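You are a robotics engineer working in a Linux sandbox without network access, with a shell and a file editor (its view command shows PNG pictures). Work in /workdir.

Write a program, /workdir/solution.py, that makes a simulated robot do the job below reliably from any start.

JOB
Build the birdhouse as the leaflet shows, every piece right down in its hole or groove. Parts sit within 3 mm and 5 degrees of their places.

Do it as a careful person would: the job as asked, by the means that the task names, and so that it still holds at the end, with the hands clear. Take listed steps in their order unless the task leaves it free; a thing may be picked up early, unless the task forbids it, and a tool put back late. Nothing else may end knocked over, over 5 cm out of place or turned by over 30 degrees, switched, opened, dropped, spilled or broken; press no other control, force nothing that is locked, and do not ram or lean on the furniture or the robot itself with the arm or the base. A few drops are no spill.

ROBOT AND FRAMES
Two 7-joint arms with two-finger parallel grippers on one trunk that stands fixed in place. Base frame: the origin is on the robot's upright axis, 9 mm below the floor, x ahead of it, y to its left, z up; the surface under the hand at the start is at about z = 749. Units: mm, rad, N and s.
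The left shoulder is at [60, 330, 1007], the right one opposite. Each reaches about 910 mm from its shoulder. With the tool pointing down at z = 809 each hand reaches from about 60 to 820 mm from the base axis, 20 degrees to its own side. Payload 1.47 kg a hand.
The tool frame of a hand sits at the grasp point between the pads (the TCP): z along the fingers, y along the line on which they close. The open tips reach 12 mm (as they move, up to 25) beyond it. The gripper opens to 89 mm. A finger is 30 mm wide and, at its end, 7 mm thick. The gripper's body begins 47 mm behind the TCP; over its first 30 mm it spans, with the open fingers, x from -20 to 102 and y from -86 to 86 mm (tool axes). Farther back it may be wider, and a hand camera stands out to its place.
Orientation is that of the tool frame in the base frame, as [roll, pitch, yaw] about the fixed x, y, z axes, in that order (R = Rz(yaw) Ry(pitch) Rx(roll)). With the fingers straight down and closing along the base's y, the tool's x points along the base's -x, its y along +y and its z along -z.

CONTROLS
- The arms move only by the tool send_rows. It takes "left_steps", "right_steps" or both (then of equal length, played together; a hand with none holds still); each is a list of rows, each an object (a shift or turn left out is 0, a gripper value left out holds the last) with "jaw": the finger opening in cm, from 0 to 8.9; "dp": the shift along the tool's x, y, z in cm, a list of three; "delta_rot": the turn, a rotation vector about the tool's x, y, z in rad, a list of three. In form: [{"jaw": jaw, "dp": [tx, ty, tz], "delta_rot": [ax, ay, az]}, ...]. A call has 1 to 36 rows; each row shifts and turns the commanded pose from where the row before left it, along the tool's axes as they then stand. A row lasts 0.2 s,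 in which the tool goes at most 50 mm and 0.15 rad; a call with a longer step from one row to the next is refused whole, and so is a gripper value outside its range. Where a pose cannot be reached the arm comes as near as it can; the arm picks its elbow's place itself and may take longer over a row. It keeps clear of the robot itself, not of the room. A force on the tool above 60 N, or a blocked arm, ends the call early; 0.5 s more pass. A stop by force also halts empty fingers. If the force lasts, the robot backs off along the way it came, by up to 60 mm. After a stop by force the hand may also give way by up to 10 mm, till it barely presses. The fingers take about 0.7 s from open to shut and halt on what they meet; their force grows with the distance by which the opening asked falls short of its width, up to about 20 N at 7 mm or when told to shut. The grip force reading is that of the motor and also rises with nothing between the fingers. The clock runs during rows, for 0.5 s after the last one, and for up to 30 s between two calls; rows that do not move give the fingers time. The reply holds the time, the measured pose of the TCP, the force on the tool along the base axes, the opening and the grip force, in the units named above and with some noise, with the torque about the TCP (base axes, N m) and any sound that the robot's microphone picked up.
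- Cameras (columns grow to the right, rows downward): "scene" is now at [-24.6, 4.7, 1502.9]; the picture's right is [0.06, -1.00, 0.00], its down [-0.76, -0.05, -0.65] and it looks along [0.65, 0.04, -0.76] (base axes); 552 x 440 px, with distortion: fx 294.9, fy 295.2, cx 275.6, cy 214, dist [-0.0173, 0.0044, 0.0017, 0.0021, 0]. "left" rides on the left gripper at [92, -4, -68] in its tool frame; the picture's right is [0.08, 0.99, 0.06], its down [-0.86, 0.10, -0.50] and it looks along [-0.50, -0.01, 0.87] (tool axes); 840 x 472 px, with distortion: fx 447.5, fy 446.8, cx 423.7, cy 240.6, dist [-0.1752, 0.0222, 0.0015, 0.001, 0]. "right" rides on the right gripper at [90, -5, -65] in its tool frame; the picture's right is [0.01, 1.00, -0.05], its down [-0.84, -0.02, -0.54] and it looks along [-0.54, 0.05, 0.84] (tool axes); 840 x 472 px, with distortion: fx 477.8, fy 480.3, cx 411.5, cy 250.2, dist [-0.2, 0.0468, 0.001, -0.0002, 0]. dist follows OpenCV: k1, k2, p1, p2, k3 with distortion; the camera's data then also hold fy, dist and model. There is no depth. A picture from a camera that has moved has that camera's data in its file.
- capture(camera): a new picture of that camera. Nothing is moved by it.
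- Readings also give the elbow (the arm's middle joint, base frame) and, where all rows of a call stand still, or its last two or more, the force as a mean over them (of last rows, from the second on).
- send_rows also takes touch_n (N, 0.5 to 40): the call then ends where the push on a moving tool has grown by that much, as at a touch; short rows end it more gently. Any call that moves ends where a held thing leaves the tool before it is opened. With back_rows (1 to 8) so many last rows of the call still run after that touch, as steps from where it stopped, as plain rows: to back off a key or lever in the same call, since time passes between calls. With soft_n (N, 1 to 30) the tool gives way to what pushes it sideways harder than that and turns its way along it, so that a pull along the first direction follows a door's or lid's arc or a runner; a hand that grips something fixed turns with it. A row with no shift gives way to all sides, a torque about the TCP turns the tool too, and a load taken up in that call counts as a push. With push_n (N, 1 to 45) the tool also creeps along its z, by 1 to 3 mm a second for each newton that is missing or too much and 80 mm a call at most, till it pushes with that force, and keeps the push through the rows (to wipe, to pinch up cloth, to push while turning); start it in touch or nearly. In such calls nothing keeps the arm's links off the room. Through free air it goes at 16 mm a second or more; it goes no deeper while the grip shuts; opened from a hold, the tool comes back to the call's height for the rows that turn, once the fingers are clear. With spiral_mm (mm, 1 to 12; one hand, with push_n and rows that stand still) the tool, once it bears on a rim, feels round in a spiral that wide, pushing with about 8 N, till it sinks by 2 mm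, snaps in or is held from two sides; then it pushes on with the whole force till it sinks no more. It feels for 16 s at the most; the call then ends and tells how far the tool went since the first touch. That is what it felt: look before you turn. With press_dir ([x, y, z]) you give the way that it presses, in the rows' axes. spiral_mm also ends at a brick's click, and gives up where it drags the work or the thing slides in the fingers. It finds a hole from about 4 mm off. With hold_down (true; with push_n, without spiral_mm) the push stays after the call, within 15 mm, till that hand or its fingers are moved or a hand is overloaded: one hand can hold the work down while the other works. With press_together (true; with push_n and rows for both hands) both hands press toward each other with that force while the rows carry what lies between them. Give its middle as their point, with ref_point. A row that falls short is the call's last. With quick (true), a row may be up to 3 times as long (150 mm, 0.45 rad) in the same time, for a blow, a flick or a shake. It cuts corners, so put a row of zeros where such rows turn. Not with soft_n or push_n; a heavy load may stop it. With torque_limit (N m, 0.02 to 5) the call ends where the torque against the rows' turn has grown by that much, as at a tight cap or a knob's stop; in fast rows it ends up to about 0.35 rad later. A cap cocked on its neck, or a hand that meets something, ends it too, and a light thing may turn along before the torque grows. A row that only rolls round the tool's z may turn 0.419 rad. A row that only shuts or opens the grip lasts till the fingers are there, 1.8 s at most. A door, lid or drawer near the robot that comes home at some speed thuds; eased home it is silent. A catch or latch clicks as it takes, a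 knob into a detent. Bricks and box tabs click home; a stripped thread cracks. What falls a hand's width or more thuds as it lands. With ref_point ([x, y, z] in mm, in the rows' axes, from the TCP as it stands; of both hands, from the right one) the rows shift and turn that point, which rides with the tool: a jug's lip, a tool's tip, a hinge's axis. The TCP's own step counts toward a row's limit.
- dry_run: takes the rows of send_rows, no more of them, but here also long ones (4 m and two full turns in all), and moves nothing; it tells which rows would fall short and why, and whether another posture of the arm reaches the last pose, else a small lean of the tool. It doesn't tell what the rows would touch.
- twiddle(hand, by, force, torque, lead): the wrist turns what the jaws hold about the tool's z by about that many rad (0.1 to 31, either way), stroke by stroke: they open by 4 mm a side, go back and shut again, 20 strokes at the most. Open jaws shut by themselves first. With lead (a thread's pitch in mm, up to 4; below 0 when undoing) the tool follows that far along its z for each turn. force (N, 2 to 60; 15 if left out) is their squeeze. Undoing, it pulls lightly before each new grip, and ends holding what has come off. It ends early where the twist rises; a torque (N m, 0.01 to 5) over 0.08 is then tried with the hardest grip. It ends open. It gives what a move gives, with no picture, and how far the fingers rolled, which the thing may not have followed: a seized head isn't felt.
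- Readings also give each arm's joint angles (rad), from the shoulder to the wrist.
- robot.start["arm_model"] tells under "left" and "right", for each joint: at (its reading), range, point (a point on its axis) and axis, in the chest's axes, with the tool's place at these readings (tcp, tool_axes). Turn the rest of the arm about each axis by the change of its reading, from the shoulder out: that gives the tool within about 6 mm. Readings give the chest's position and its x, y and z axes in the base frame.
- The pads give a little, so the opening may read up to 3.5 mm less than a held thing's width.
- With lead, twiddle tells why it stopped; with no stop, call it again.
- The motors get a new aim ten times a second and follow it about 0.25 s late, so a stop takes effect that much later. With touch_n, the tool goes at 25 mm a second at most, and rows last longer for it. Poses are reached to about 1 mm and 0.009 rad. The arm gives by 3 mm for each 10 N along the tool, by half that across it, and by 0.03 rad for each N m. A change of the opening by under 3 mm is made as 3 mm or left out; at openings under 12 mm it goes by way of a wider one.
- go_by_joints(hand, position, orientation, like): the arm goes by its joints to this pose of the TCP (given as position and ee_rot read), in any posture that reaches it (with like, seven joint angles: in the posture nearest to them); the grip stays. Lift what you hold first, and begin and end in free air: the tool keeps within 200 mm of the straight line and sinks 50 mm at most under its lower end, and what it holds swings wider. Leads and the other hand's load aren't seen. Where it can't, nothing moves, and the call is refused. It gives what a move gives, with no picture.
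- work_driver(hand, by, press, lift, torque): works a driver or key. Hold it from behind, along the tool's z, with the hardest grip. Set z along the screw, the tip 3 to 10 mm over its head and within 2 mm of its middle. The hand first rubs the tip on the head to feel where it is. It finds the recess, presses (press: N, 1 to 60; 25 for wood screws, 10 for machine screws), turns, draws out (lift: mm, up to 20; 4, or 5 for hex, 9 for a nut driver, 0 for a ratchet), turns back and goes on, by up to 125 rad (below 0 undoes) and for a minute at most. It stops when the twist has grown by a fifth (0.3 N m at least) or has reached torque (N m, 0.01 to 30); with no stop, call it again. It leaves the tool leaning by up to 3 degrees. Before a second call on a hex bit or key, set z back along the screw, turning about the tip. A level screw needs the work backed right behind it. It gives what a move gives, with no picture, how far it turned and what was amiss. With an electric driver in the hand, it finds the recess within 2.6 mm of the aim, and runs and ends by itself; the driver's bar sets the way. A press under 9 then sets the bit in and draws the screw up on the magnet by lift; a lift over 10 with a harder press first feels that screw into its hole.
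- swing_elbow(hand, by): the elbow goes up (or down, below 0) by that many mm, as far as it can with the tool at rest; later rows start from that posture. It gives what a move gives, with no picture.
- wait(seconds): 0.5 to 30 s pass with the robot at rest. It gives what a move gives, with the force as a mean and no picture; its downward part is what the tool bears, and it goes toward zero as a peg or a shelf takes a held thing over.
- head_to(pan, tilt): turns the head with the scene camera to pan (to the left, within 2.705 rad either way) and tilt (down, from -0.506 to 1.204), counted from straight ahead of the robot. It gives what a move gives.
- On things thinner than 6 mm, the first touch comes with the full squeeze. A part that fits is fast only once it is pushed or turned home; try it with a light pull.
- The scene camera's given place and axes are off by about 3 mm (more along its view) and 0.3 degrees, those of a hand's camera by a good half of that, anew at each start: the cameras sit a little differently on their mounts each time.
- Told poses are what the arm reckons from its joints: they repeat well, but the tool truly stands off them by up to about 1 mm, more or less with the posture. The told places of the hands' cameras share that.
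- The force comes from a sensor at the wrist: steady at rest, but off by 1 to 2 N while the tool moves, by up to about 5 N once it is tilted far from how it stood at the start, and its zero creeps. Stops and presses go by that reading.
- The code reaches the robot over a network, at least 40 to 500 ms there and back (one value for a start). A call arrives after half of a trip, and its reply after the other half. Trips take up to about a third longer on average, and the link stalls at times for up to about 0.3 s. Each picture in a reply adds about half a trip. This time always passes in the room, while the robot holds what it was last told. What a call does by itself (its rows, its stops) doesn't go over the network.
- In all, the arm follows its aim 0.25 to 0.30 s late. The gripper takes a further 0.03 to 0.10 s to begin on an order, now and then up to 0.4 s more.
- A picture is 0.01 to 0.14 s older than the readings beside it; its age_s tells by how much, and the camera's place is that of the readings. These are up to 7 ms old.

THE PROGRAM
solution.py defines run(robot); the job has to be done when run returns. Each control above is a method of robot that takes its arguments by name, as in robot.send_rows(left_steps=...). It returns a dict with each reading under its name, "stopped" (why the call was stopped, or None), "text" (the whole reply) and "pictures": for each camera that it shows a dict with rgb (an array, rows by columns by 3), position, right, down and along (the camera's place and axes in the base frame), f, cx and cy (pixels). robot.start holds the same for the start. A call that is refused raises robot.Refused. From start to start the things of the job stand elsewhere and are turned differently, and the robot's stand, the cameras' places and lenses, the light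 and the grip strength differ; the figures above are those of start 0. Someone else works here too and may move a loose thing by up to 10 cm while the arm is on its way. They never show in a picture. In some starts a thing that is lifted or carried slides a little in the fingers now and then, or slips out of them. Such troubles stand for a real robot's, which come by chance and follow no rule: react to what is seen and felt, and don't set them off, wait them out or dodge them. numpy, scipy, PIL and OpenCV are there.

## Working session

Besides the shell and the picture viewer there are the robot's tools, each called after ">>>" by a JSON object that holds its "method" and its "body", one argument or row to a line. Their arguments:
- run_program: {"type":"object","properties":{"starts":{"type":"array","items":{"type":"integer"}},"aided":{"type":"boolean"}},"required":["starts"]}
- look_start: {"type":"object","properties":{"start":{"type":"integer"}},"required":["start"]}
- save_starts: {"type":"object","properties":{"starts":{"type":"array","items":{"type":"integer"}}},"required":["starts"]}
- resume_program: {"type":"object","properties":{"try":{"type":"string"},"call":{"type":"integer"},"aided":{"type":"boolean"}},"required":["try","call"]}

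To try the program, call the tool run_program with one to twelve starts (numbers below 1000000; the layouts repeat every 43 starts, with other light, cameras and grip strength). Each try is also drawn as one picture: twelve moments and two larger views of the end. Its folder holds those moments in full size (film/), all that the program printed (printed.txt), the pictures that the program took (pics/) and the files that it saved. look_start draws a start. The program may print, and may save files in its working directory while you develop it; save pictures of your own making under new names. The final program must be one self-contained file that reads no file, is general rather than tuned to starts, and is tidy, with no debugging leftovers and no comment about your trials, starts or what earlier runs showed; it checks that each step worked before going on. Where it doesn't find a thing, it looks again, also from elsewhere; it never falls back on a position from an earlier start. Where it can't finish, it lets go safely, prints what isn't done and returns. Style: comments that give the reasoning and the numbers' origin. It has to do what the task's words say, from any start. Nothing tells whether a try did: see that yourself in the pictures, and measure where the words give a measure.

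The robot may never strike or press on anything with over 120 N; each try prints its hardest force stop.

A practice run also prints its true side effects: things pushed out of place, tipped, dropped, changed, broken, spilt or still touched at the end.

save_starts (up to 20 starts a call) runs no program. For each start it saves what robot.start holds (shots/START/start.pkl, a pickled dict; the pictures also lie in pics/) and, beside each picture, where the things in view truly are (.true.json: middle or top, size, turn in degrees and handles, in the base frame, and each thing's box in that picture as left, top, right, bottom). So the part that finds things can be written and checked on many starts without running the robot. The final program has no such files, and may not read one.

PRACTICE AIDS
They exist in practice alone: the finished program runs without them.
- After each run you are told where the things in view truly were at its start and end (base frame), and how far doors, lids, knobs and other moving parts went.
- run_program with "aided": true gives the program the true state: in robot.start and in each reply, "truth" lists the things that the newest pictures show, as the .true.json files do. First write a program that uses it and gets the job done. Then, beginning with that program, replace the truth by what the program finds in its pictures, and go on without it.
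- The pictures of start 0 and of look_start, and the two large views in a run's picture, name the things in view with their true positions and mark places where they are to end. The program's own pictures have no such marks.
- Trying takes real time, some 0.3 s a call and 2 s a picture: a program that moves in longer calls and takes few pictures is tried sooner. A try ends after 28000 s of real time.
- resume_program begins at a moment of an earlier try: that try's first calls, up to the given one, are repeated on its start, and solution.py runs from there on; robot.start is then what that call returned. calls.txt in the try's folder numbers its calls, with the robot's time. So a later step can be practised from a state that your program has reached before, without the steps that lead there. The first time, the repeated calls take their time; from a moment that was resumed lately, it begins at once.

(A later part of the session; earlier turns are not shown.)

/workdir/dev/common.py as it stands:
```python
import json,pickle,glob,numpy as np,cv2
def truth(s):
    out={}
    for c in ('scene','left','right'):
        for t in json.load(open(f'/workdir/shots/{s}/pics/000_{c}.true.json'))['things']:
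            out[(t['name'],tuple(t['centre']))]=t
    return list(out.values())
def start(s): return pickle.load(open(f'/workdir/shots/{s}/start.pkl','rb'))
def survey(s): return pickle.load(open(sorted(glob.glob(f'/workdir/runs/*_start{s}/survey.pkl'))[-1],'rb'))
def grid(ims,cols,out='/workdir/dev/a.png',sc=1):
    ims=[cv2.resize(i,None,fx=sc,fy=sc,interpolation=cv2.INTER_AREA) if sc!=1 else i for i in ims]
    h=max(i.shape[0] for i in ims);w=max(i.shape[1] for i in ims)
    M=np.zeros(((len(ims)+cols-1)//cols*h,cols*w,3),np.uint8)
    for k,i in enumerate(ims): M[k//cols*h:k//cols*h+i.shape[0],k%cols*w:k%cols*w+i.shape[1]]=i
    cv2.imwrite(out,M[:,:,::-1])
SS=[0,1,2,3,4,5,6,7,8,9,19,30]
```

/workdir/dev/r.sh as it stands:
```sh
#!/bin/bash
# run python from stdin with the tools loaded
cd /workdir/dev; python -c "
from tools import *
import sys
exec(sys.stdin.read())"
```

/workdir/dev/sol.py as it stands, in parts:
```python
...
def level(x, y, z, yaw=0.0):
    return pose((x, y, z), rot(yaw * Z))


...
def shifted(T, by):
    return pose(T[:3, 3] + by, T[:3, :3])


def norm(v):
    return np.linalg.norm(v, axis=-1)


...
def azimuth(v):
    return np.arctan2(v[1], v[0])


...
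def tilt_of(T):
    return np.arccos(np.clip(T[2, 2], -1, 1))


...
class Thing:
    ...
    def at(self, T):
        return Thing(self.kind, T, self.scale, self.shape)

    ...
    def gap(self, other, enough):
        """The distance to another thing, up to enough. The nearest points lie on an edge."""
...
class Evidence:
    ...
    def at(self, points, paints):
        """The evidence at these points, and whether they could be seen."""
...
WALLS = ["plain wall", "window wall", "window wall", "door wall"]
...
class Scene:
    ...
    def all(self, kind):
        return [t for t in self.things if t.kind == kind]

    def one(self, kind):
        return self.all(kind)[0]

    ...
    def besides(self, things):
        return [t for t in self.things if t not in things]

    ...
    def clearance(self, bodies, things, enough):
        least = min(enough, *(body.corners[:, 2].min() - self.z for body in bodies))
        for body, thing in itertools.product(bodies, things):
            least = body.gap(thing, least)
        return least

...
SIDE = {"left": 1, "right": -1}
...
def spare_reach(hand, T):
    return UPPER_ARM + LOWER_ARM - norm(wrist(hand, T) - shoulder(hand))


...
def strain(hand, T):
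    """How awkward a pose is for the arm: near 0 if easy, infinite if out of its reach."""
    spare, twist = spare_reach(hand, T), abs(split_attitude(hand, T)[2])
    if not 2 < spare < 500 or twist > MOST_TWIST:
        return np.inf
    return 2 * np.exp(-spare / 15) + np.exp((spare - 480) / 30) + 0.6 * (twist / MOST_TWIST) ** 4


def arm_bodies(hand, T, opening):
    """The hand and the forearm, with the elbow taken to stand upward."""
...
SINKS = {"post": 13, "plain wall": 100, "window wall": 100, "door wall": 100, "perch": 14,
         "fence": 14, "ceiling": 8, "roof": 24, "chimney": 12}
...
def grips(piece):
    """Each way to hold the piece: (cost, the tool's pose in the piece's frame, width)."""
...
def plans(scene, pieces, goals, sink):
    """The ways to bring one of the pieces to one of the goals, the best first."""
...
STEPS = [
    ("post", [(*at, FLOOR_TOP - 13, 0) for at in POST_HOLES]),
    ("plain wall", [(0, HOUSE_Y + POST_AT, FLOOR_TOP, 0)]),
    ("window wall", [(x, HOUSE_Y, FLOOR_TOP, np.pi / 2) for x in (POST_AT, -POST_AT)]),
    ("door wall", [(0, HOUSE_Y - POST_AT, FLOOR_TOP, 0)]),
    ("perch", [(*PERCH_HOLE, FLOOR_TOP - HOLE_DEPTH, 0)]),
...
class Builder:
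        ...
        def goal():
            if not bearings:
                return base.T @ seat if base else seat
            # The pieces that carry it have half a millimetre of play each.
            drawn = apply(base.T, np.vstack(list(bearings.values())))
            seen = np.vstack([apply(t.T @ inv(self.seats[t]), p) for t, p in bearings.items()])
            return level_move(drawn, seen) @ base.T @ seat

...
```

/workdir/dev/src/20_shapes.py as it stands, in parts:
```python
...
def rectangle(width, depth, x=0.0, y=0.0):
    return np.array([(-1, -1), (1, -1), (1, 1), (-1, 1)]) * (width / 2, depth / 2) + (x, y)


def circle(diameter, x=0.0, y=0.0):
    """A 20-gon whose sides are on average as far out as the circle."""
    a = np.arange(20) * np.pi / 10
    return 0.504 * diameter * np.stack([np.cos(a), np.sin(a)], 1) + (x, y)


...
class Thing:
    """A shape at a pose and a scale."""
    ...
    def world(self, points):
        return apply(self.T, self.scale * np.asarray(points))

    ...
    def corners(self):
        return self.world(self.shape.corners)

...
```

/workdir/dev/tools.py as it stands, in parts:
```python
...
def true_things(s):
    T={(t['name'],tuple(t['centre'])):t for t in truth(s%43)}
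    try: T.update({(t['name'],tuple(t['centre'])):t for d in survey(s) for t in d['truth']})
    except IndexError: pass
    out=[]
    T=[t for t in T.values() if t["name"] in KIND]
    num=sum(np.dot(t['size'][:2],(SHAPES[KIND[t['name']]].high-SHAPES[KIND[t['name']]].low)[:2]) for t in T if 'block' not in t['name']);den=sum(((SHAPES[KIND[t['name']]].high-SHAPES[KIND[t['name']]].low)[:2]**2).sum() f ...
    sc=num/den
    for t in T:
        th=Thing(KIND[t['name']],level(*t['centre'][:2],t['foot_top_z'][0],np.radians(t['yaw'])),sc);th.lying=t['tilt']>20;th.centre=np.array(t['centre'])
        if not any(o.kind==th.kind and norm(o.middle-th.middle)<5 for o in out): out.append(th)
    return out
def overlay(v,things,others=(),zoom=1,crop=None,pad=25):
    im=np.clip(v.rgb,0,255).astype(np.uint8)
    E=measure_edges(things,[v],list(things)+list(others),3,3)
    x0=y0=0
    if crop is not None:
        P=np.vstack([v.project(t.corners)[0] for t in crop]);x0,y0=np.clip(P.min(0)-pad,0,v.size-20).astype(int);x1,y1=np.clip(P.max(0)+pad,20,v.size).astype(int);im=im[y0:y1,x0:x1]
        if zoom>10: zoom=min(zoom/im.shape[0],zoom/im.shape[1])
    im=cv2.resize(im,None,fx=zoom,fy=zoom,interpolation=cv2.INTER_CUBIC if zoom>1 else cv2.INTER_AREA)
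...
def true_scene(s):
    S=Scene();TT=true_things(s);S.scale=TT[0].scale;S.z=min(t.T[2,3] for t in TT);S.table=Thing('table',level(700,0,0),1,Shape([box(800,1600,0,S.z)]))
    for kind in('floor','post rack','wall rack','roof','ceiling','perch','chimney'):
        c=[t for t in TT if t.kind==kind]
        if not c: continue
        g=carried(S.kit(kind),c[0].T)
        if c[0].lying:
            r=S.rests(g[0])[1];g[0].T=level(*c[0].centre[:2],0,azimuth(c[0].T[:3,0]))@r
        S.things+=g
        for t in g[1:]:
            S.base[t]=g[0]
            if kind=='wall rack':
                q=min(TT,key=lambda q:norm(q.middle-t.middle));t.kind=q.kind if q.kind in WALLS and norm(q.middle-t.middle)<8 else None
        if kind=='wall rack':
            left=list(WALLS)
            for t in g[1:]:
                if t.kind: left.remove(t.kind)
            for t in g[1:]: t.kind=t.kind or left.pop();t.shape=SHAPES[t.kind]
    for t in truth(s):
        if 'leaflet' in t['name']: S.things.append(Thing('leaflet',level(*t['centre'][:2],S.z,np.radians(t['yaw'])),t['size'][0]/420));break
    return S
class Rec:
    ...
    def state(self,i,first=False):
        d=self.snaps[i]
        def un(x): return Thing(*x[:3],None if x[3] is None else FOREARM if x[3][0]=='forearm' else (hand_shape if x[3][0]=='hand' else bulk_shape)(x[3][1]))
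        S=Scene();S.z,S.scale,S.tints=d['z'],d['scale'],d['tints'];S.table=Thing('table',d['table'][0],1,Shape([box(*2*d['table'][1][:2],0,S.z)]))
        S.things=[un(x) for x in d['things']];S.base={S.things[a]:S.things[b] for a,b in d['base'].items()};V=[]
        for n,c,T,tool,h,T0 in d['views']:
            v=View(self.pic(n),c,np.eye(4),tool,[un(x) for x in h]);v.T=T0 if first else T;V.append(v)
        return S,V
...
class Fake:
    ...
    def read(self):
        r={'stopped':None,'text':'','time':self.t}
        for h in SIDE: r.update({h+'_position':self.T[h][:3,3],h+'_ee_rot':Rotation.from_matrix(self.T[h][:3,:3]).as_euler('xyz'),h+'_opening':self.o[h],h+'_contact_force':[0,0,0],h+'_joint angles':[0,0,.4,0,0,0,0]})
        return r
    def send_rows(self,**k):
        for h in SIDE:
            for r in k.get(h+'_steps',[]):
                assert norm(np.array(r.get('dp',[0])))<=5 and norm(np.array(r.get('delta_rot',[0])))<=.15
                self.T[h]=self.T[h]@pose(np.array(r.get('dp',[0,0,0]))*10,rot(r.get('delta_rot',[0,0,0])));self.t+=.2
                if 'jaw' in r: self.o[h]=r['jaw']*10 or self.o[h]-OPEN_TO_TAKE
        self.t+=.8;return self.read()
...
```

>>> {"method": "resume_program", "body": {
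  "try": "012_start1",
  "call": 323,
  "aided": true
}}

```text
start 1: the program ran to its end; ended at 571 s after 4 calls; force stops 0; side effects: house perch is still touched; picture: runs/013_start1/film.png
truly, at the start (base frame, mm): birdhouse floor middle [503.0, 20.0, 760.0], turned 13.0 degrees; grooved corner post middle [680.0, -228.0, 824.0], turned 86.0 degrees; grooved corner post middle [675.0, -297.0, 824.0], turned 86.0 degrees; grooved corner post middle [671.0, -366.0, 824.0], turned 86.0 degrees; grooved corner post middle [666.0, -435.0, 824.0], turned 86.0 degrees; pink door wall middle [661.0, 368.0, 811.0], turned 78.0 degrees; cream window wall middle [569.0, 388.0, 811.0], turned 78.0 degrees; green plain wall middle [632.0, 237.0, 811.0], turned 78.0 degrees; cream window wall middle [540.0, 257.0, 811.0], turned 78.0 degrees; picket fence middle [591.0, -231.0, 787.0], turned 86.0 degrees; picket fence middle [578.0, -419.0, 787.0], turned 86.0 degrees; yellow perch middle [443.0, -383.0, 778.0], turned -6.0 degrees; pine ceiling board middle [448.0, -240.0, 766.0], turned -103.0 degrees; blue roof middle [413.0, 291.0, 795.0], turned -111.0 degrees; red chimney middle [501.0, -439.0, 773.0], turned -108.0 degrees; post block middle [626.0, -328.0, 761.0], turned -94.0 degrees
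truly, at the end (base frame, mm): birdhouse floor middle [504.0, 20.0, 760.0], turned 13.0 degrees; grooved corner post middle [542.0, 115.0, 822.0], turned 13.0 degrees; grooved corner post middle [429.0, 90.0, 822.0], turned 103.0 degrees; grooved corner post middle [454.0, -23.0, 822.0], turned 102.0 degrees; grooved corner post middle [567.0, 3.0, 822.0], turned -167.0 degrees; pink door wall middle [510.0, -11.0, 824.0], turned 13.0 degrees; cream window wall middle [555.0, 59.0, 824.0], turned -77.0 degrees; green plain wall middle [486.0, 102.0, 824.0], turned 13.0 degrees; cream window wall middle [442.0, 34.0, 824.0], turned -78.0 degrees; picket fence middle [591.0, -231.0, 787.0], turned 86.0 degrees; picket fence middle [578.0, -419.0, 787.0], turned 86.0 degrees; yellow perch middle [519.0, -43.0, 787.0], turned -99.0 degrees; pine ceiling board middle [448.0, -240.0, 766.0], turned -103.0 degrees; blue roof middle [413.0, 291.0, 795.0], turned -111.0 degrees; red chimney middle [501.0, -439.0, 773.0], turned -108.0 degrees; birdhouse leaflet middle [829.0, -92.0, 874.0], turned -92.0 degrees
[518.0, -47.9, 831.9] [-3.138, 0.176, -1.346]
time: 569.6
left_position: [259.6, -39.1, 977.5]
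left_ee_rot: [-3.086, 0.496, -3.051]
left_contact_force: [-0.3, -0.3, 0.5]
left_mean force: [-0.14, -0.3, 0.6]
left_wrist_torque: [0.03, 0.01, 0.03]
left_opening: 88.8
left_gripper_force: 0.1
left_joint angles: [1.255, -0.286, 0.028, 2.393, -0.581, 0.955, -1.459]
left_elbow: [49.0, 359.9, 1302.9]
right_position: [518.0, -42.8, 816.8]
right_ee_rot: [-3.138, 0.18, -1.346]
right_contact_force: [0.2, 0.5, 0.2]
right_mean force: [-0.48, -0.04, 6.32]
right_wrist_torque: [-0.01, 0.09, 0.01]
right_opening: 28.8
right_gripper_force: 24.2
right_joint angles: [0.271, 0.412, 0.255, 1.998, 0.11, 0.695, 1.763]
right_elbow: [213.8, -273.9, 1255.0]
right joints allow a turn about the tool's z of: [1.396, -5.585]
the right tool went since the first touch: [-0.7, 4.7, -15.2]
chest position: [0.1, -0.0, 1007.0]
chest axes: [[1.0, 0.0, 0.0], [0.0, 1.0, 0.0], [0.0, 0.0, 1.0]]
head pan, tilt: [0.0, 0.901]
stopped in row 3 (right hand): it sank and bears again, or is held from two sides; the commanded pose is now the measured one
['stopped', 'text', 'time', 'chest position', 'chest axes', 'head pan, tilt', 'truth', 'pictures']
[518.4, -42.7, 816.8] [-3.136, 0.18, -1.346] [0.3, 0.2, -0.8]
```

```bash
cd /workdir/dev
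cat t10.py; ./r.sh <<'E'
for s in range(43):
    TT=true_things(s);ks=[t.kind for t in TT]
    miss=[k for k in('floor','post rack','wall rack','roof','ceiling','perch','chimney') if k not in ks]
    if miss: print(s,miss,'posts',ks.count('post'),'fences',ks.count('fence'),'walls',sum('wall' in k and 'rack' not in k for k in ks))
E
```

```text
from tools import *
import sys
for s in range(int(sys.argv[1]),43,2):
    S=true_scene(s);out=[];t=time.time()
    if not S.all('floor'): print(s,'no floor');continue
    F=S.one('floor');done=[]
    for kind,seats in STEPS:
        for seat in seats:
            P=[p for p in S.all(kind) if p not in done]
            if not P: out.append(kind[:4]+'?');S.things.append(Thing(kind,F.seat(*seat),S.scale));done.append(S.things[-1]);continue
            r=next(plans(S,P,[F.seat(*seat)],SINKS[kind]*S.scale),None)
            if r is None: out.append(kind.upper()+'!');p=P[0]
            else: p=r[1].piece;out.append('%s%s%.1f'%(kind[:2],r[1].hand[0].upper(),r[0]))
            p.T=F.seat(*seat);S.base[p]=F;done.append(p)
    print(s,'%.0fs'%(time.time()-t),'' if S.all('leaflet') else 'noleaf',' '.join(o for o in out if o[-1] in '?!' or float(o[3:])>1.2),flush=True)
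10 ['wall rack'] posts 4 fences 2 walls 4
12 ['post rack'] posts 4 fences 2 walls 4
13 ['wall rack'] posts 4 fences 2 walls 4
14 ['post rack'] posts 4 fences 2 walls 4
15 ['wall rack'] posts 4 fences 2 walls 4
16 ['wall rack'] posts 4 fences 2 walls 4
17 ['post rack'] posts 4 fences 2 walls 4
18 ['wall rack'] posts 4 fences 2 walls 4
20 ['wall rack'] posts 4 fences 2 walls 4
21 ['wall rack'] posts 4 fences 2 walls 4
22 ['post rack'] posts 4 fences 2 walls 4
23 ['post rack'] posts 4 fences 2 walls 4
24 ['post rack'] posts 4 fences 2 walls 4
25 ['post rack'] posts 4 fences 2 walls 4
26 ['wall rack'] posts 4 fences 2 walls 4
27 ['wall rack'] posts 4 fences 2 walls 4
28 ['post rack'] posts 4 fences 2 walls 4
29 ['wall rack'] posts 4 fences 2 walls 4
31 ['wall rack'] posts 4 fences 2 walls 4
32 ['wall rack'] posts 4 fences 2 walls 4
33 ['wall rack'] posts 4 fences 2 walls 4
34 ['post rack'] posts 4 fences 2 walls 4
35 ['post rack'] posts 4 fences 2 walls 4
36 ['wall rack'] posts 4 fences 2 walls 4
37 ['wall rack'] posts 4 fences 2 walls 4
38 ['wall rack'] posts 4 fences 2 walls 4
39 ['post rack'] posts 4 fences 2 walls 4
40 ['post rack'] posts 4 fences 2 walls 4
41 ['post rack'] posts 4 fences 2 walls 4
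42 ['post rack'] posts 4 fences 2 walls 4
```

```bash
cd /workdir/dev; python - <<'E'
p='tools.py';s=open(p).read()
s=s.replace('''        if not any(o.kind==th.kind and norm(o.middle-th.middle)<5 for o in out): out.append(th)
    return out''','''        if not any(o.kind==th.kind and norm(o.middle-th.middle)<5 for o in out): out.append(th)
    ks=[t.kind for t in out];z=min(t.T[2,3] for t in out)
    if 'post rack' not in ks:
        a=np.mean([t.middle for t in out if t.kind=='post'],0);b=np.mean([t.middle for t in out if t.kind=='fence'],0);c=b+(a-b)*40/85
        out.append(Thing('post rack',level(c[0],c[1],z,azimuth(a-b)-np.pi/2),sc))
    if 'wall rack' not in ks:
        W=[t for t in out if t.kind in WALLS];c=np.mean([t.middle for t in W],0)
        out.append(Thing('wall rack',level(c[0],c[1],z,azimuth(W[0].T[:3,0])),sc))
    return out''')
s=s.replace('''    for t in truth(s):
        if 'leaflet' in t['name']''','''    for k in('perch','chimney'):
        if S.one(k).T[2,3]>S.z+6 and tilt_of(S.one(k).T)<.2: S.base[S.one(k)]=S.one('post rack')
    for t in truth(s):
        if 'leaflet' in t['name']''')
open(p,'w').write(s)
E
(python t10.py 0 > /tmp/o0 & python t10.py 1 > /tmp/o1; wait); sort -n /tmp/o0 /tmp/o1
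./r.sh <<'E'
ims=[]
for s in range(43):
    S=true_scene(s);im=np.full((230,300,3),255,np.uint8)
    def px(p): return np.c_[150-p[:,1]/4.6,240-p[:,0]/4.6].astype(np.int32)
    col={'floor':(150,90,40),'post rack':(200,170,120),'wall rack':(200,170,120),'roof':(80,120,220),'ceiling':(230,200,140),'perch':(240,200,0),'chimney':(230,0,0),'leaflet':(200,200,200),'fence':(0,160,160)}
    for h in(1,-1): cv2.circle(im,tuple(px(np.array([[60,330*h]]))[0].tolist()),int(722/4.6),(0,200,0),1)
    for t in S.things: cv2.fillConvexPoly(im,cv2.convexHull(px(t.corners)),col.get(t.kind,(0,0,0)))
    F=S.one('floor');cv2.line(im,*map(lambda p:tuple(p.tolist()),px(F.world([(-80,-87,0),(80,-87,0)]))),(255,255,255),2)
    cv2.putText(im,'%d %.2f'%(s,S.scale),(3,222),0,.5,(0,0,0));cv2.rectangle(im,(0,0),(299,229),(0,0,0));ims.append(im)
grid(ims,7)
E
```

```text
0 3s noleaf plL2.9 feR3.6 feR3.4
1 8s noleaf feR2.5 feR2.5
2 9s noleaf feR3.5 feR3.3
3 6s noleaf feL3.5 feL3.5
4 6s noleaf poL1.9 feR6.3 FENCE!
5 4s noleaf feR4.1 feR3.4
6 13s noleaf FENCE! feL2.5
7 10s noleaf feR2.5 feL3.5
8 17s noleaf feL3.2 feL3.6 CHIMNEY!
9 16s noleaf plR1.5 wiL1.3 feR3.4 feR3.3
11 3s noleaf plL2.0 doL1.7 feR3.1 feR2.9Traceback (most recent call last):
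  File "/workdir/dev/t10.py", line 4, in <module>
    S=true_scene(s);out=[];t=time.time()
  File "/workdir/dev/tools.py", line 53, in true_scene
    if c[0].lying:
       ^^^^^^^^^^
AttributeError: 'Thing' object has no attribute 'lying'
Traceback (most recent call last):
  File "/workdir/dev/t10.py", line 4, in <module>
    S=true_scene(s);out=[];t=time.time()
  File "/workdir/dev/tools.py", line 53, in true_scene
    if c[0].lying:
       ^^^^^^^^^^
AttributeError: 'Thing' object has no attribute 'lying'
Traceback (most recent call last):
  File "<string>", line 4, in <module>
    exec(sys.stdin.read())
    ~~~~^^^^^^^^^^^^^^^^^^
  File "<string>", line 3, in <module>
    import sys
          ^^^^
  File "/workdir/dev/tools.py", line 53, in true_scene
    if c[0].lying:
       ^^^^^^^^^^
AttributeError: 'Thing' object has no attribute 'lying'
```

View /workdir/dev/a.png

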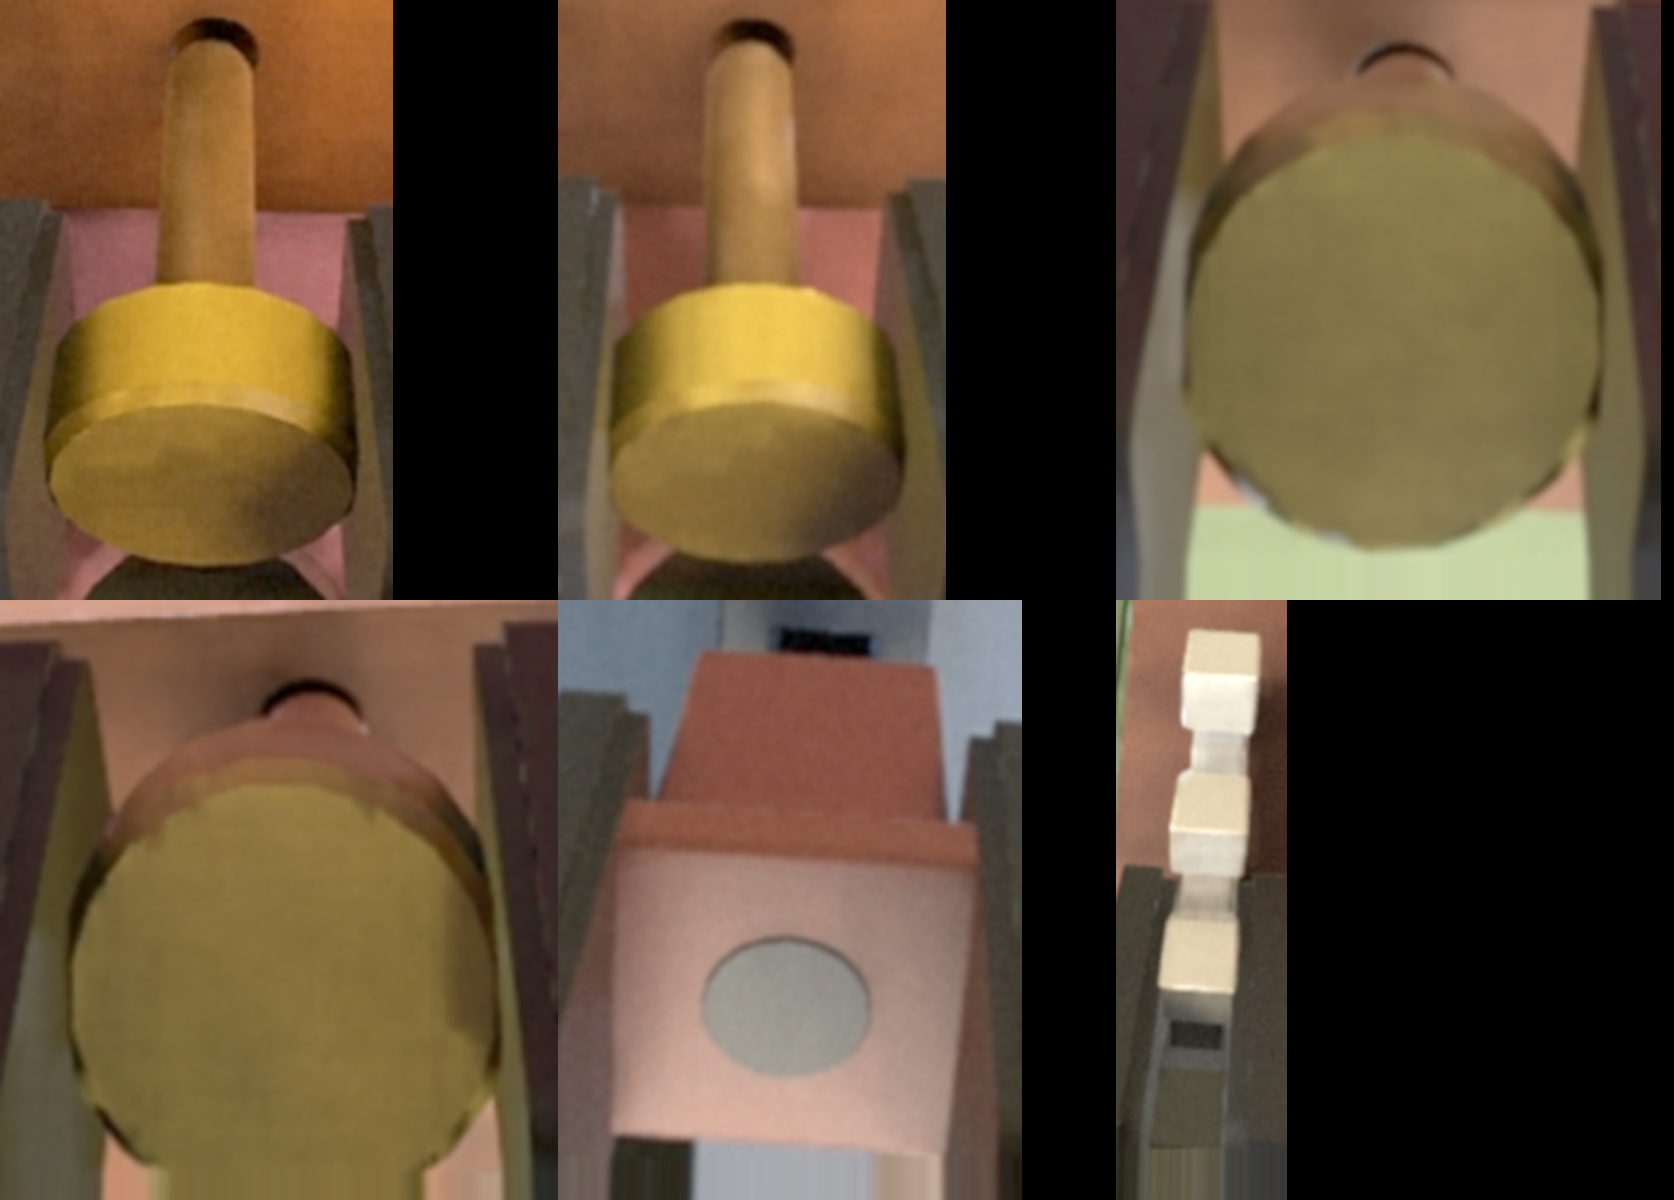

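```bash
cd /workdir/dev; sed -i 's/if c\[0\].lying:/if getattr(c[0],"lying",0):/' tools.py
(python t10.py 0 > /tmp/o0 & python t10.py 1 > /tmp/o1; wait); sort -n /tmp/o0 /tmp/o1
cat > t13.py <<'E'
from tools import *
ims=[]
for s in range(43):
    S=true_scene(s);im=np.full((230,300,3),255,np.uint8)
    def px(p): return np.c_[150-p[:,1]/4.6,240-p[:,0]/4.6].astype(np.int32)
    col={'floor':(150,90,40),'post rack':(200,170,120),'wall rack':(200,170,120),'roof':(80,120,220),'ceiling':(230,200,140),'perch':(240,200,0),'chimney':(230,0,0),'leaflet':(200,200,200),'fence':(0,160,160)}
    for h in(1,-1): cv2.circle(im,tuple(px(np.array([[60,330*h]]))[0].tolist()),int(722/4.6),(0,200,0),1)
    for t in S.things: cv2.fillConvexPoly(im,cv2.convexHull(px(t.corners)),col.get(t.kind,(0,0,0)))
    F=S.one('floor');cv2.line(im,*map(lambda p:tuple(p.tolist()),px(F.world([(-80,-87,0),(80,-87,0)]))),(255,255,255),2)
    cv2.putText(im,'%d %.2f'%(s,S.scale),(3,222),0,.5,(0,0,0));cv2.rectangle(im,(0,0),(299,229),(0,0,0));ims.append(im)
grid(ims,7)
E
python t13.py
```

```text
0 3s noleaf plL2.9 feR3.6 feR3.4
1 7s noleaf feR2.5 feR2.5
2 9s noleaf feR3.5 feR3.3
3 5s noleaf feL3.5 feL3.5
4 6s noleaf poL1.9 feR6.3 FENCE!
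5 3s noleaf feR4.1 feR3.4
6 13s noleaf FENCE! feL2.5
7 10s noleaf feR2.5 feL3.5
8 17s noleaf feL3.2 feL3.6 CHIMNEY!
9 16s noleaf plR1.5 wiL1.3 feR3.4 feR3.3
10 16s noleaf feL2.8 feL3.1
11 3s noleaf plL2.0 doL1.7 feR3.1 feR2.9
12 10s noleaf feL2.9 feL2.8
13 5s noleaf feR2.3 feR2.4
14 9s noleaf feR3.6 feL3.6
15 12s noleaf feR3.3 feR3.1
16 10s noleaf feR2.7 feR2.7
17 6s noleaf PERCH! feL3.3 feL4.4
18 12s noleaf feR2.9 feR3.5
19 6s noleaf feL3.0 feR2.9 CHIMNEY!
20 10s noleaf feR2.3 feR2.3
21 4s noleaf peR1.4 feR3.3 feR3.2
22 13s noleaf feR4.7 feL5.4
23 4s noleaf feL4.0 feL4.1
24 8s noleaf wiL2.3 feR3.8 feR3.2 chR1.6
25 16s noleaf feL3.3 feL3.9
26 6s noleaf feL3.1 feL4.1
27 3s noleaf plL2.1 feR3.8 feR3.8
28 8s noleaf plR2.6 feR3.8 feR3.5
29 9s noleaf plR1.9 WINDOW WALL! DOOR WALL! feR3.8 feR3.6
30 9s noleaf WINDOW WALL! DOOR WALL! feL2.3 feL2.4 CHIMNEY!
31 7s noleaf feL2.7 feR3.7 chL1.3
32 6s noleaf WINDOW WALL! WINDOW WALL! feR3.9 feR2.8
33 6s noleaf feR3.0 feR2.8 CHIMNEY!
34 10s noleaf WINDOW WALL! WINDOW WALL! feL4.0 FENCE!
35 7s noleaf plL1.9 feR2.5 FENCE!
36 17s noleaf feR3.6 feR3.3
37 9s noleaf wiL5.5 feL3.2 feL2.7
38 10s noleaf wiL2.0 feR3.3 feL4.1
39 10s noleaf feL3.0 feL2.9
40 5s noleaf doR1.7 feL2.4 feL2.4
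41 3s noleaf peR1.8 feL2.7 feR3.0
42 3s noleaf feR3.6 feR3.8
```

View /workdir/dev/a.png

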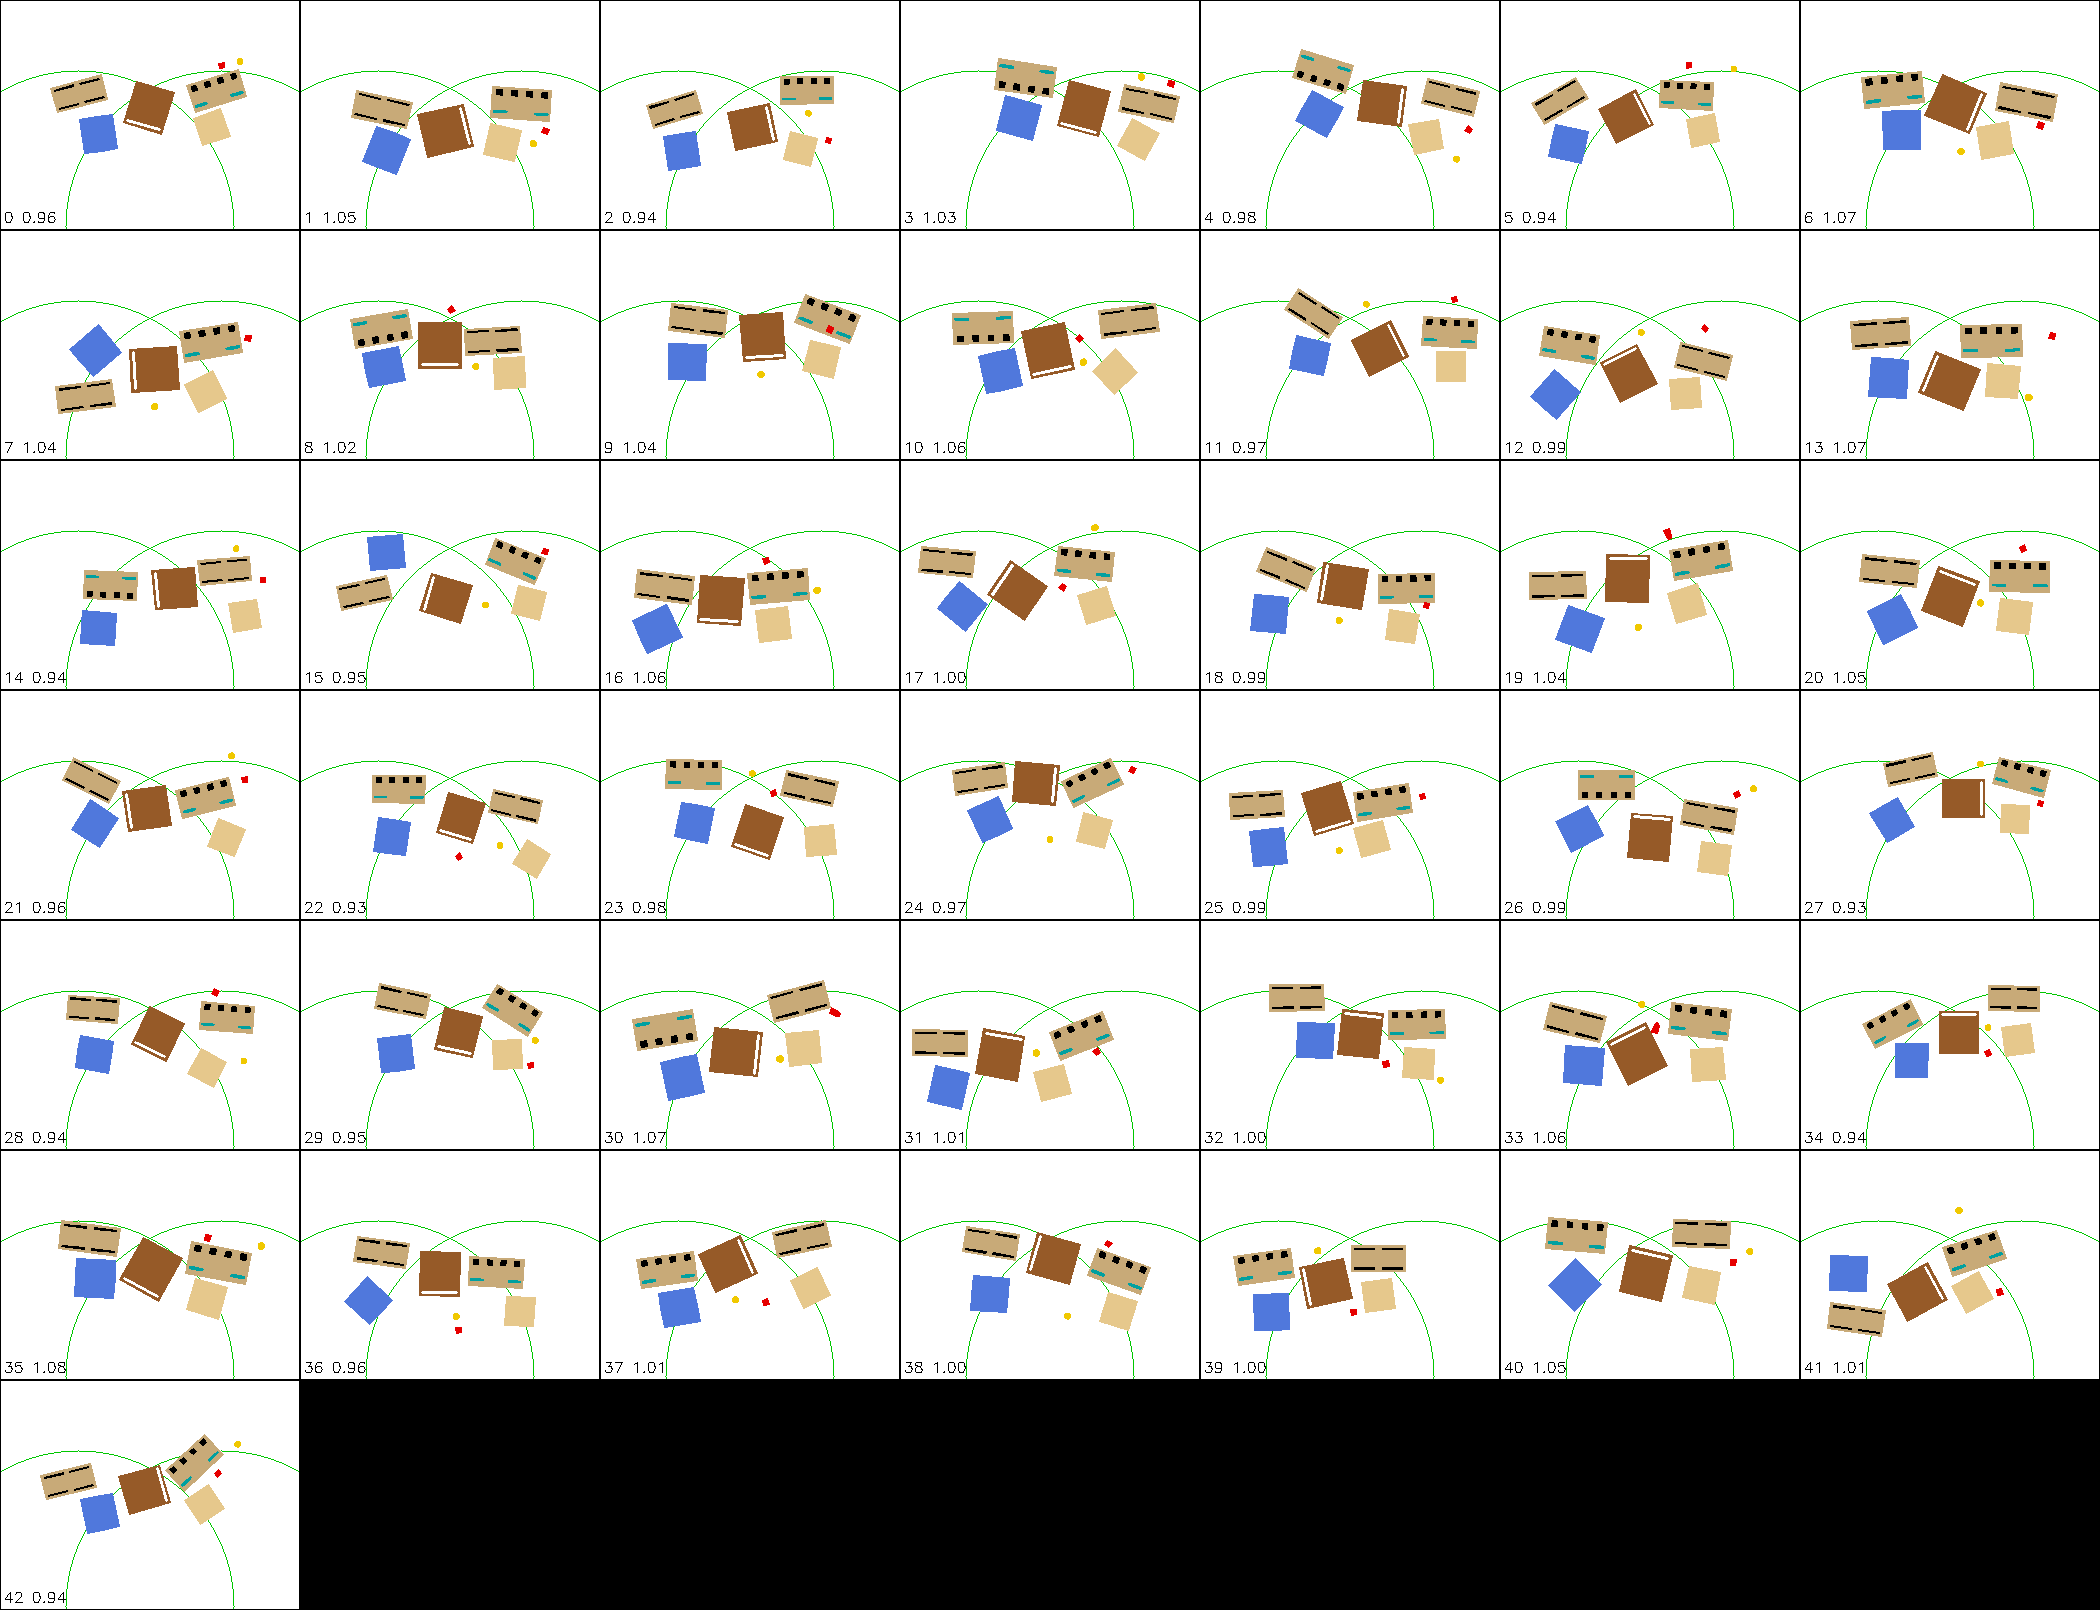

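```bash
cd /workdir/dev; cat > t14.py <<'E'
from tools import *
import sys
def why(S,p,goal,sink):
    others=S.besides([p])
    for h in SIDE:
        A=[];B=[];sa=sb=-999;ca=cb=-99
        for c,g,w in grips(p):
            T=p.T@g
            if T[2,2]<-.4:
                U=shifted(T,(20 if p in S.base else 5)*Z);sa=max(sa,spare_reach(h,U))
                if strain(h,U)<np.inf:
                    k=S.clearance(arm_bodies(h,T,w+14),others,10);ca=max(ca,k)
                    if k>1.5: A.append((round(w),round(np.pi-tilt_of(g),2)))
            T=goal@g;U=shifted(T,(sink+16)*Z);sb=max(sb,spare_reach(h,U))
            if strain(h,U)<np.inf:
                b=arm_bodies(h,T,w+7);k=min(S.clearance(b,others,10),10 if b[0].gap(p.at(goal),2)>=1.5 else -50);cb=max(cb,k)
                if k>2: B.append((round(w),round(np.pi-tilt_of(g),2)))
        f=lambda A:' '.join('%d/%.2f'%a for a in sorted(set(A)))
        print('   ',h,'take spare %.0f room %.1f'%(sa,ca),f(A),'| put spare %.0f room %.1f'%(sb,cb),f(B))
for s in map(int,sys.argv[1:]):
    S=true_scene(s);F=S.one('floor');done=[]
    for kind,seats in STEPS:
        for seat in seats:
            P=[p for p in S.all(kind) if p not in done]
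            r=next(plans(S,P,[F.seat(*seat)],SINKS[kind]*S.scale),None)
            if r is None: p=P[0];print(s,kind,p.middle,tilt_of(p.T));why(S,p,F.seat(*seat),SINKS[kind]*S.scale)
            else: p=r[1].piece
            p.T=F.seat(*seat);S.base[p]=F;done.append(p)
E
(python t14.py 4 6 8 17 19 29 > /tmp/o0 & python t14.py 30 32 33 34 35 > /tmp/o1; wait); cat /tmp/o0 /tmp/o1
```

```text
4 fence [838.29 195.91 769.78] 1.4901161193847656e-08
    left take spare 101 room 5.7 59/0.30 59/0.50 59/0.78 | put spare 119 room 3.1 8/0.50 8/0.78 8/1.10
    right take spare -62 room -99.0  | put spare 376 room 3.8 8/0.50 8/0.78 8/1.10 59/0.00 59/0.15 59/0.30 59/0.50 59/0.78
6 fence [637.31 353.4  782.1 ] 0.0
    left take spare 304 room 10.0 9/0.00 9/0.15 9/0.30 9/0.50 9/0.78 9/1.10 64/0.00 64/0.15 64/0.30 64/0.50 64/0.78 64/1.10 | put spare 169 room 0.6 
    right take spare -35 room -99.0  | put spare 253 room 6.1 64/0.00 64/0.15 64/0.30 64/0.50 64/0.78 64/1.10
8 chimney [737.    -5.   753.94] 1.4901161193847656e-08
    left take spare 134 room -12.7  | put spare 284 room 10.0 27/0.00 27/0.15 27/0.30 27/0.50 27/0.78 27/1.10
    right take spare 147 room -12.5  | put spare 221 room 10.0 27/0.00 27/0.15 27/0.30 27/0.50 27/0.78 27/1.10
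17 perch [ 792. -207.  760.] 0.0
    left take spare -5 room -99.0  | put spare 398 room 10.0 28/0.00 28/0.15 28/0.30 28/0.50 28/0.78 28/1.10
    right take spare 155 room 10.0 28/0.15 28/0.30 28/0.50 28/0.78 28/1.10 | put spare 191 room 5.8 28/0.00
19 chimney [762.14 -84.38 742.14] 1.5070895492810088
    left take spare -178 room -99.0  | put spare 367 room 10.0 27/0.00 27/0.15 27/0.30 27/0.50 27/0.78 27/1.10
    right take spare -148 room -99.0  | put spare 209 room 10.0 27/0.00 27/0.15 27/0.30 27/0.50 27/0.78 27/1.10
29 window wall [758.62 150.76 800.24] 0.0
    left take spare -2 room -99.0  | put spare 272 room 10.0 6/0.00 6/0.15 6/0.30 6/0.50
    right take spare 21 room 0.7  | put spare 209 room 10.0 6/0.00 6/0.15 6/0.30 6/0.50
29 door wall [783.86 269.5  800.24] 0.0
    left take spare 1 room -99.0  | put spare 153 room 10.0 6/0.00 6/0.15 6/0.30 6/0.50
    right take spare -56 room -99.0  | put spare 270 room 10.0 6/0.00 6/0.15 6/0.30 6/0.50
30 window wall [ 794.4  -278.83  810.62] 1.4901161193847656e-08
    left take spare -60 room -99.0  | put spare 313 room 10.0 6/0.00 6/0.15 6/0.30 6/0.50 6/0.78
    right take spare 1 room -99.0  | put spare 311 room 10.0 6/0.00 6/0.15 6/0.30 6/0.50 6/0.78
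30 door wall [ 758.86 -146.19  810.62] 1.4901161193847656e-08
    left take spare 34 room 10.0 6/0.78 6/1.10 | put spare 375 room 10.0 6/0.00 6/0.15 6/0.30 6/0.50 6/0.78
    right take spare -6 room -99.0  | put spare 283 room 10.0 6/0.00 6/0.15 6/0.30 6/0.50 6/0.78
30 chimney [ 676.8  -392.99  756.49] 1.5070895492810088
    left take spare -154 room -99.0  | put spare 387 room 10.0 28/0.00 28/0.15 28/0.30 28/0.50 28/0.78 28/1.10
    right take spare 55 room -5.3  | put spare 244 room 10.0 28/0.00 28/0.15 28/0.30 28/0.50 28/0.78 28/1.10
32 window wall [793.31 181.77 792.56] 1.4901161193847656e-08
    left take spare -6 room -99.0  | put spare 314 room 10.0 6/0.00 6/0.15 6/0.30 6/0.50 6/0.78
    right take spare -65 room -99.0  | put spare 271 room 10.0 6/0.00 6/0.15 6/0.30 6/0.50 6/0.78
32 window wall [791.07 310.31 792.56] 1.4901161193847656e-08
    left take spare -11 room -99.0  | put spare 238 room 10.0 6/0.00 6/0.15 6/0.30 6/0.50 6/0.78
    right take spare -119 room -99.0  | put spare 358 room 10.0 6/0.00 6/0.15 6/0.30 6/0.50 6/0.78
33 chimney [608.19 -28.03 751.37] 1.5070895492810088
    left take spare 250 room -40.6  | put spare 383 room 10.0 28/0.00 28/0.15 28/0.30 28/0.50 28/0.78 28/1.10
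    right take spare 220 room -31.3  | put spare 350 room 10.0 28/0.00 28/0.15 28/0.30 28/0.50 28/0.78 28/1.10
34 window wall [ 787.52 -234.35  796.96] 1.4901161193847656e-08
    left take spare -81 room -99.0  | put spare 300 room 10.0 6/0.00 6/0.15 6/0.30 6/0.50
    right take spare -3 room -99.0  | put spare 284 room 10.0 6/0.00 6/0.15 6/0.30 6/0.50
34 window wall [ 785.41 -355.13  796.96] 1.4901161193847656e-08
    left take spare -138 room -99.0  | put spare 219 room 10.0 6/0.00 6/0.15 6/0.30 6/0.50
    right take spare -7 room -99.0  | put spare 354 room 10.0 6/0.00 6/0.15 6/0.30 6/0.50
34 fence [630.16 170.63 775.45] 0.0
    left take spare 254 room 10.0 8/0.00 8/0.15 8/0.30 8/0.50 8/0.78 8/1.10 57/0.00 57/0.15 57/0.30 57/0.50 57/0.78 | put spare 135 room -1.9 
    right take spare 133 room 7.1 57/0.15 57/0.30 57/0.50 57/0.78 | put spare 233 room 3.2 8/0.50 8/1.10 57/0.00 57/0.15
35 fence [ 558.03 -212.28  777.5 ] 0.0
    left take spare 131 room 10.0 9/0.15 9/0.30 9/0.50 65/0.15 65/0.30 65/0.50 65/0.78 65/1.10 | put spare 377 room 0.5 
    right take spare 365 room 10.0 9/0.00 9/0.15 9/0.30 9/0.50 9/0.78 9/1.10 65/0.00 65/0.15 65/0.30 65/0.50 65/0.78 65/1.10 | put spare 299 room 0.5 
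```

```bash
cd /workdir/runs; grep -h "route lacks\|no vantage\|travel off\|stopped\|dry\|REFUSED\|FIND AGAIN\|refound\|SLID\|TROUBLE" 012_start*/log.txt | cut -c1-330 | head -30; cd ../dev; ./r.sh <<'E'
for s in (0,1,2,3,5,9):
    R=Rec(s,'012');S,V=R.state(1);print(S.table.corners[:4,:2].round().tolist(),S.one('leaflet').middle)
R=Rec(1,'012')
for c in R.calls:
    if isinstance(c[2],dict) and c[2].get('stopped') and 'held' in c[2]['stopped']: print(c[2]['text'][-400:])
print([c[2]['text'] for c in R.calls if c[0]=='dry_run'][0])
E
```

```text
   measure [0.99 0.65] slid [ -0.29   0.09 -12.  ] [ 0.07  0.22 -0.  ] SLID #53
   measure [0.8  0.73] slid [ -0.93   0.74 -12.98] [-0.05 -0.21 -0.12] SLID #39
   measure [0.63 0.74] slid [-1.35  3.45 -2.29] [-1.14 -0.15  0.01] SLID #51
   measure [0.64 0.73] slid [ 0.38 -1.61  1.1 ] [-2.21 -0.4  -0.19] SLID #61
   TROUBLE the perch doesn't go in
   measure [0.64 0.73] slid [-0.54  2.84 -2.44] [-1.48 -0.37  0.01] SLID #51
   TROUBLE the perch doesn't go in
   no vantage
   measure [0.88 0.69] slid [ 0.28 -0.64  3.37] [ 1.5   0.7  -0.41] SLID #47
   measure [0.71 0.72] slid [-0.44  0.85 -3.9 ] [-1.93 -0.71  0.21] SLID #48
   measure [0.54 0.61] slid [-1.86  1.08 -5.37] [-1.46 -4.4   0.09] SLID #54
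   TROUBLE the fence or its place isn't seen where it should be
[[406.0, -668.0], [1107.0, -633.0], [1042.0, 674.0], [340.0, 638.0]] [902.64 -44.28 877.61]
[[321.0, -663.0], [1029.0, -638.0], [984.0, 661.0], [276.0, 636.0]] [832.98 -91.24 874.51]
[[405.0, -652.0], [1086.0, -534.0], [866.0, 736.0], [185.0, 618.0]] [844.51 115.76 869.76]
[[953.0, -886.0], [1189.0, 397.0], [505.0, 523.0], [269.0, -760.0]] [ 929.75 -247.74  879.83]
[[449.0, -608.0], [1131.0, -509.0], [942.0, 778.0], [261.0, 678.0]] [903.71  85.17 870.25]
[[381.0, -688.0], [1065.0, -667.0], [1027.0, 625.0], [342.0, 604.0]] [917.84 -12.19 885.44]
every row is in reach
```

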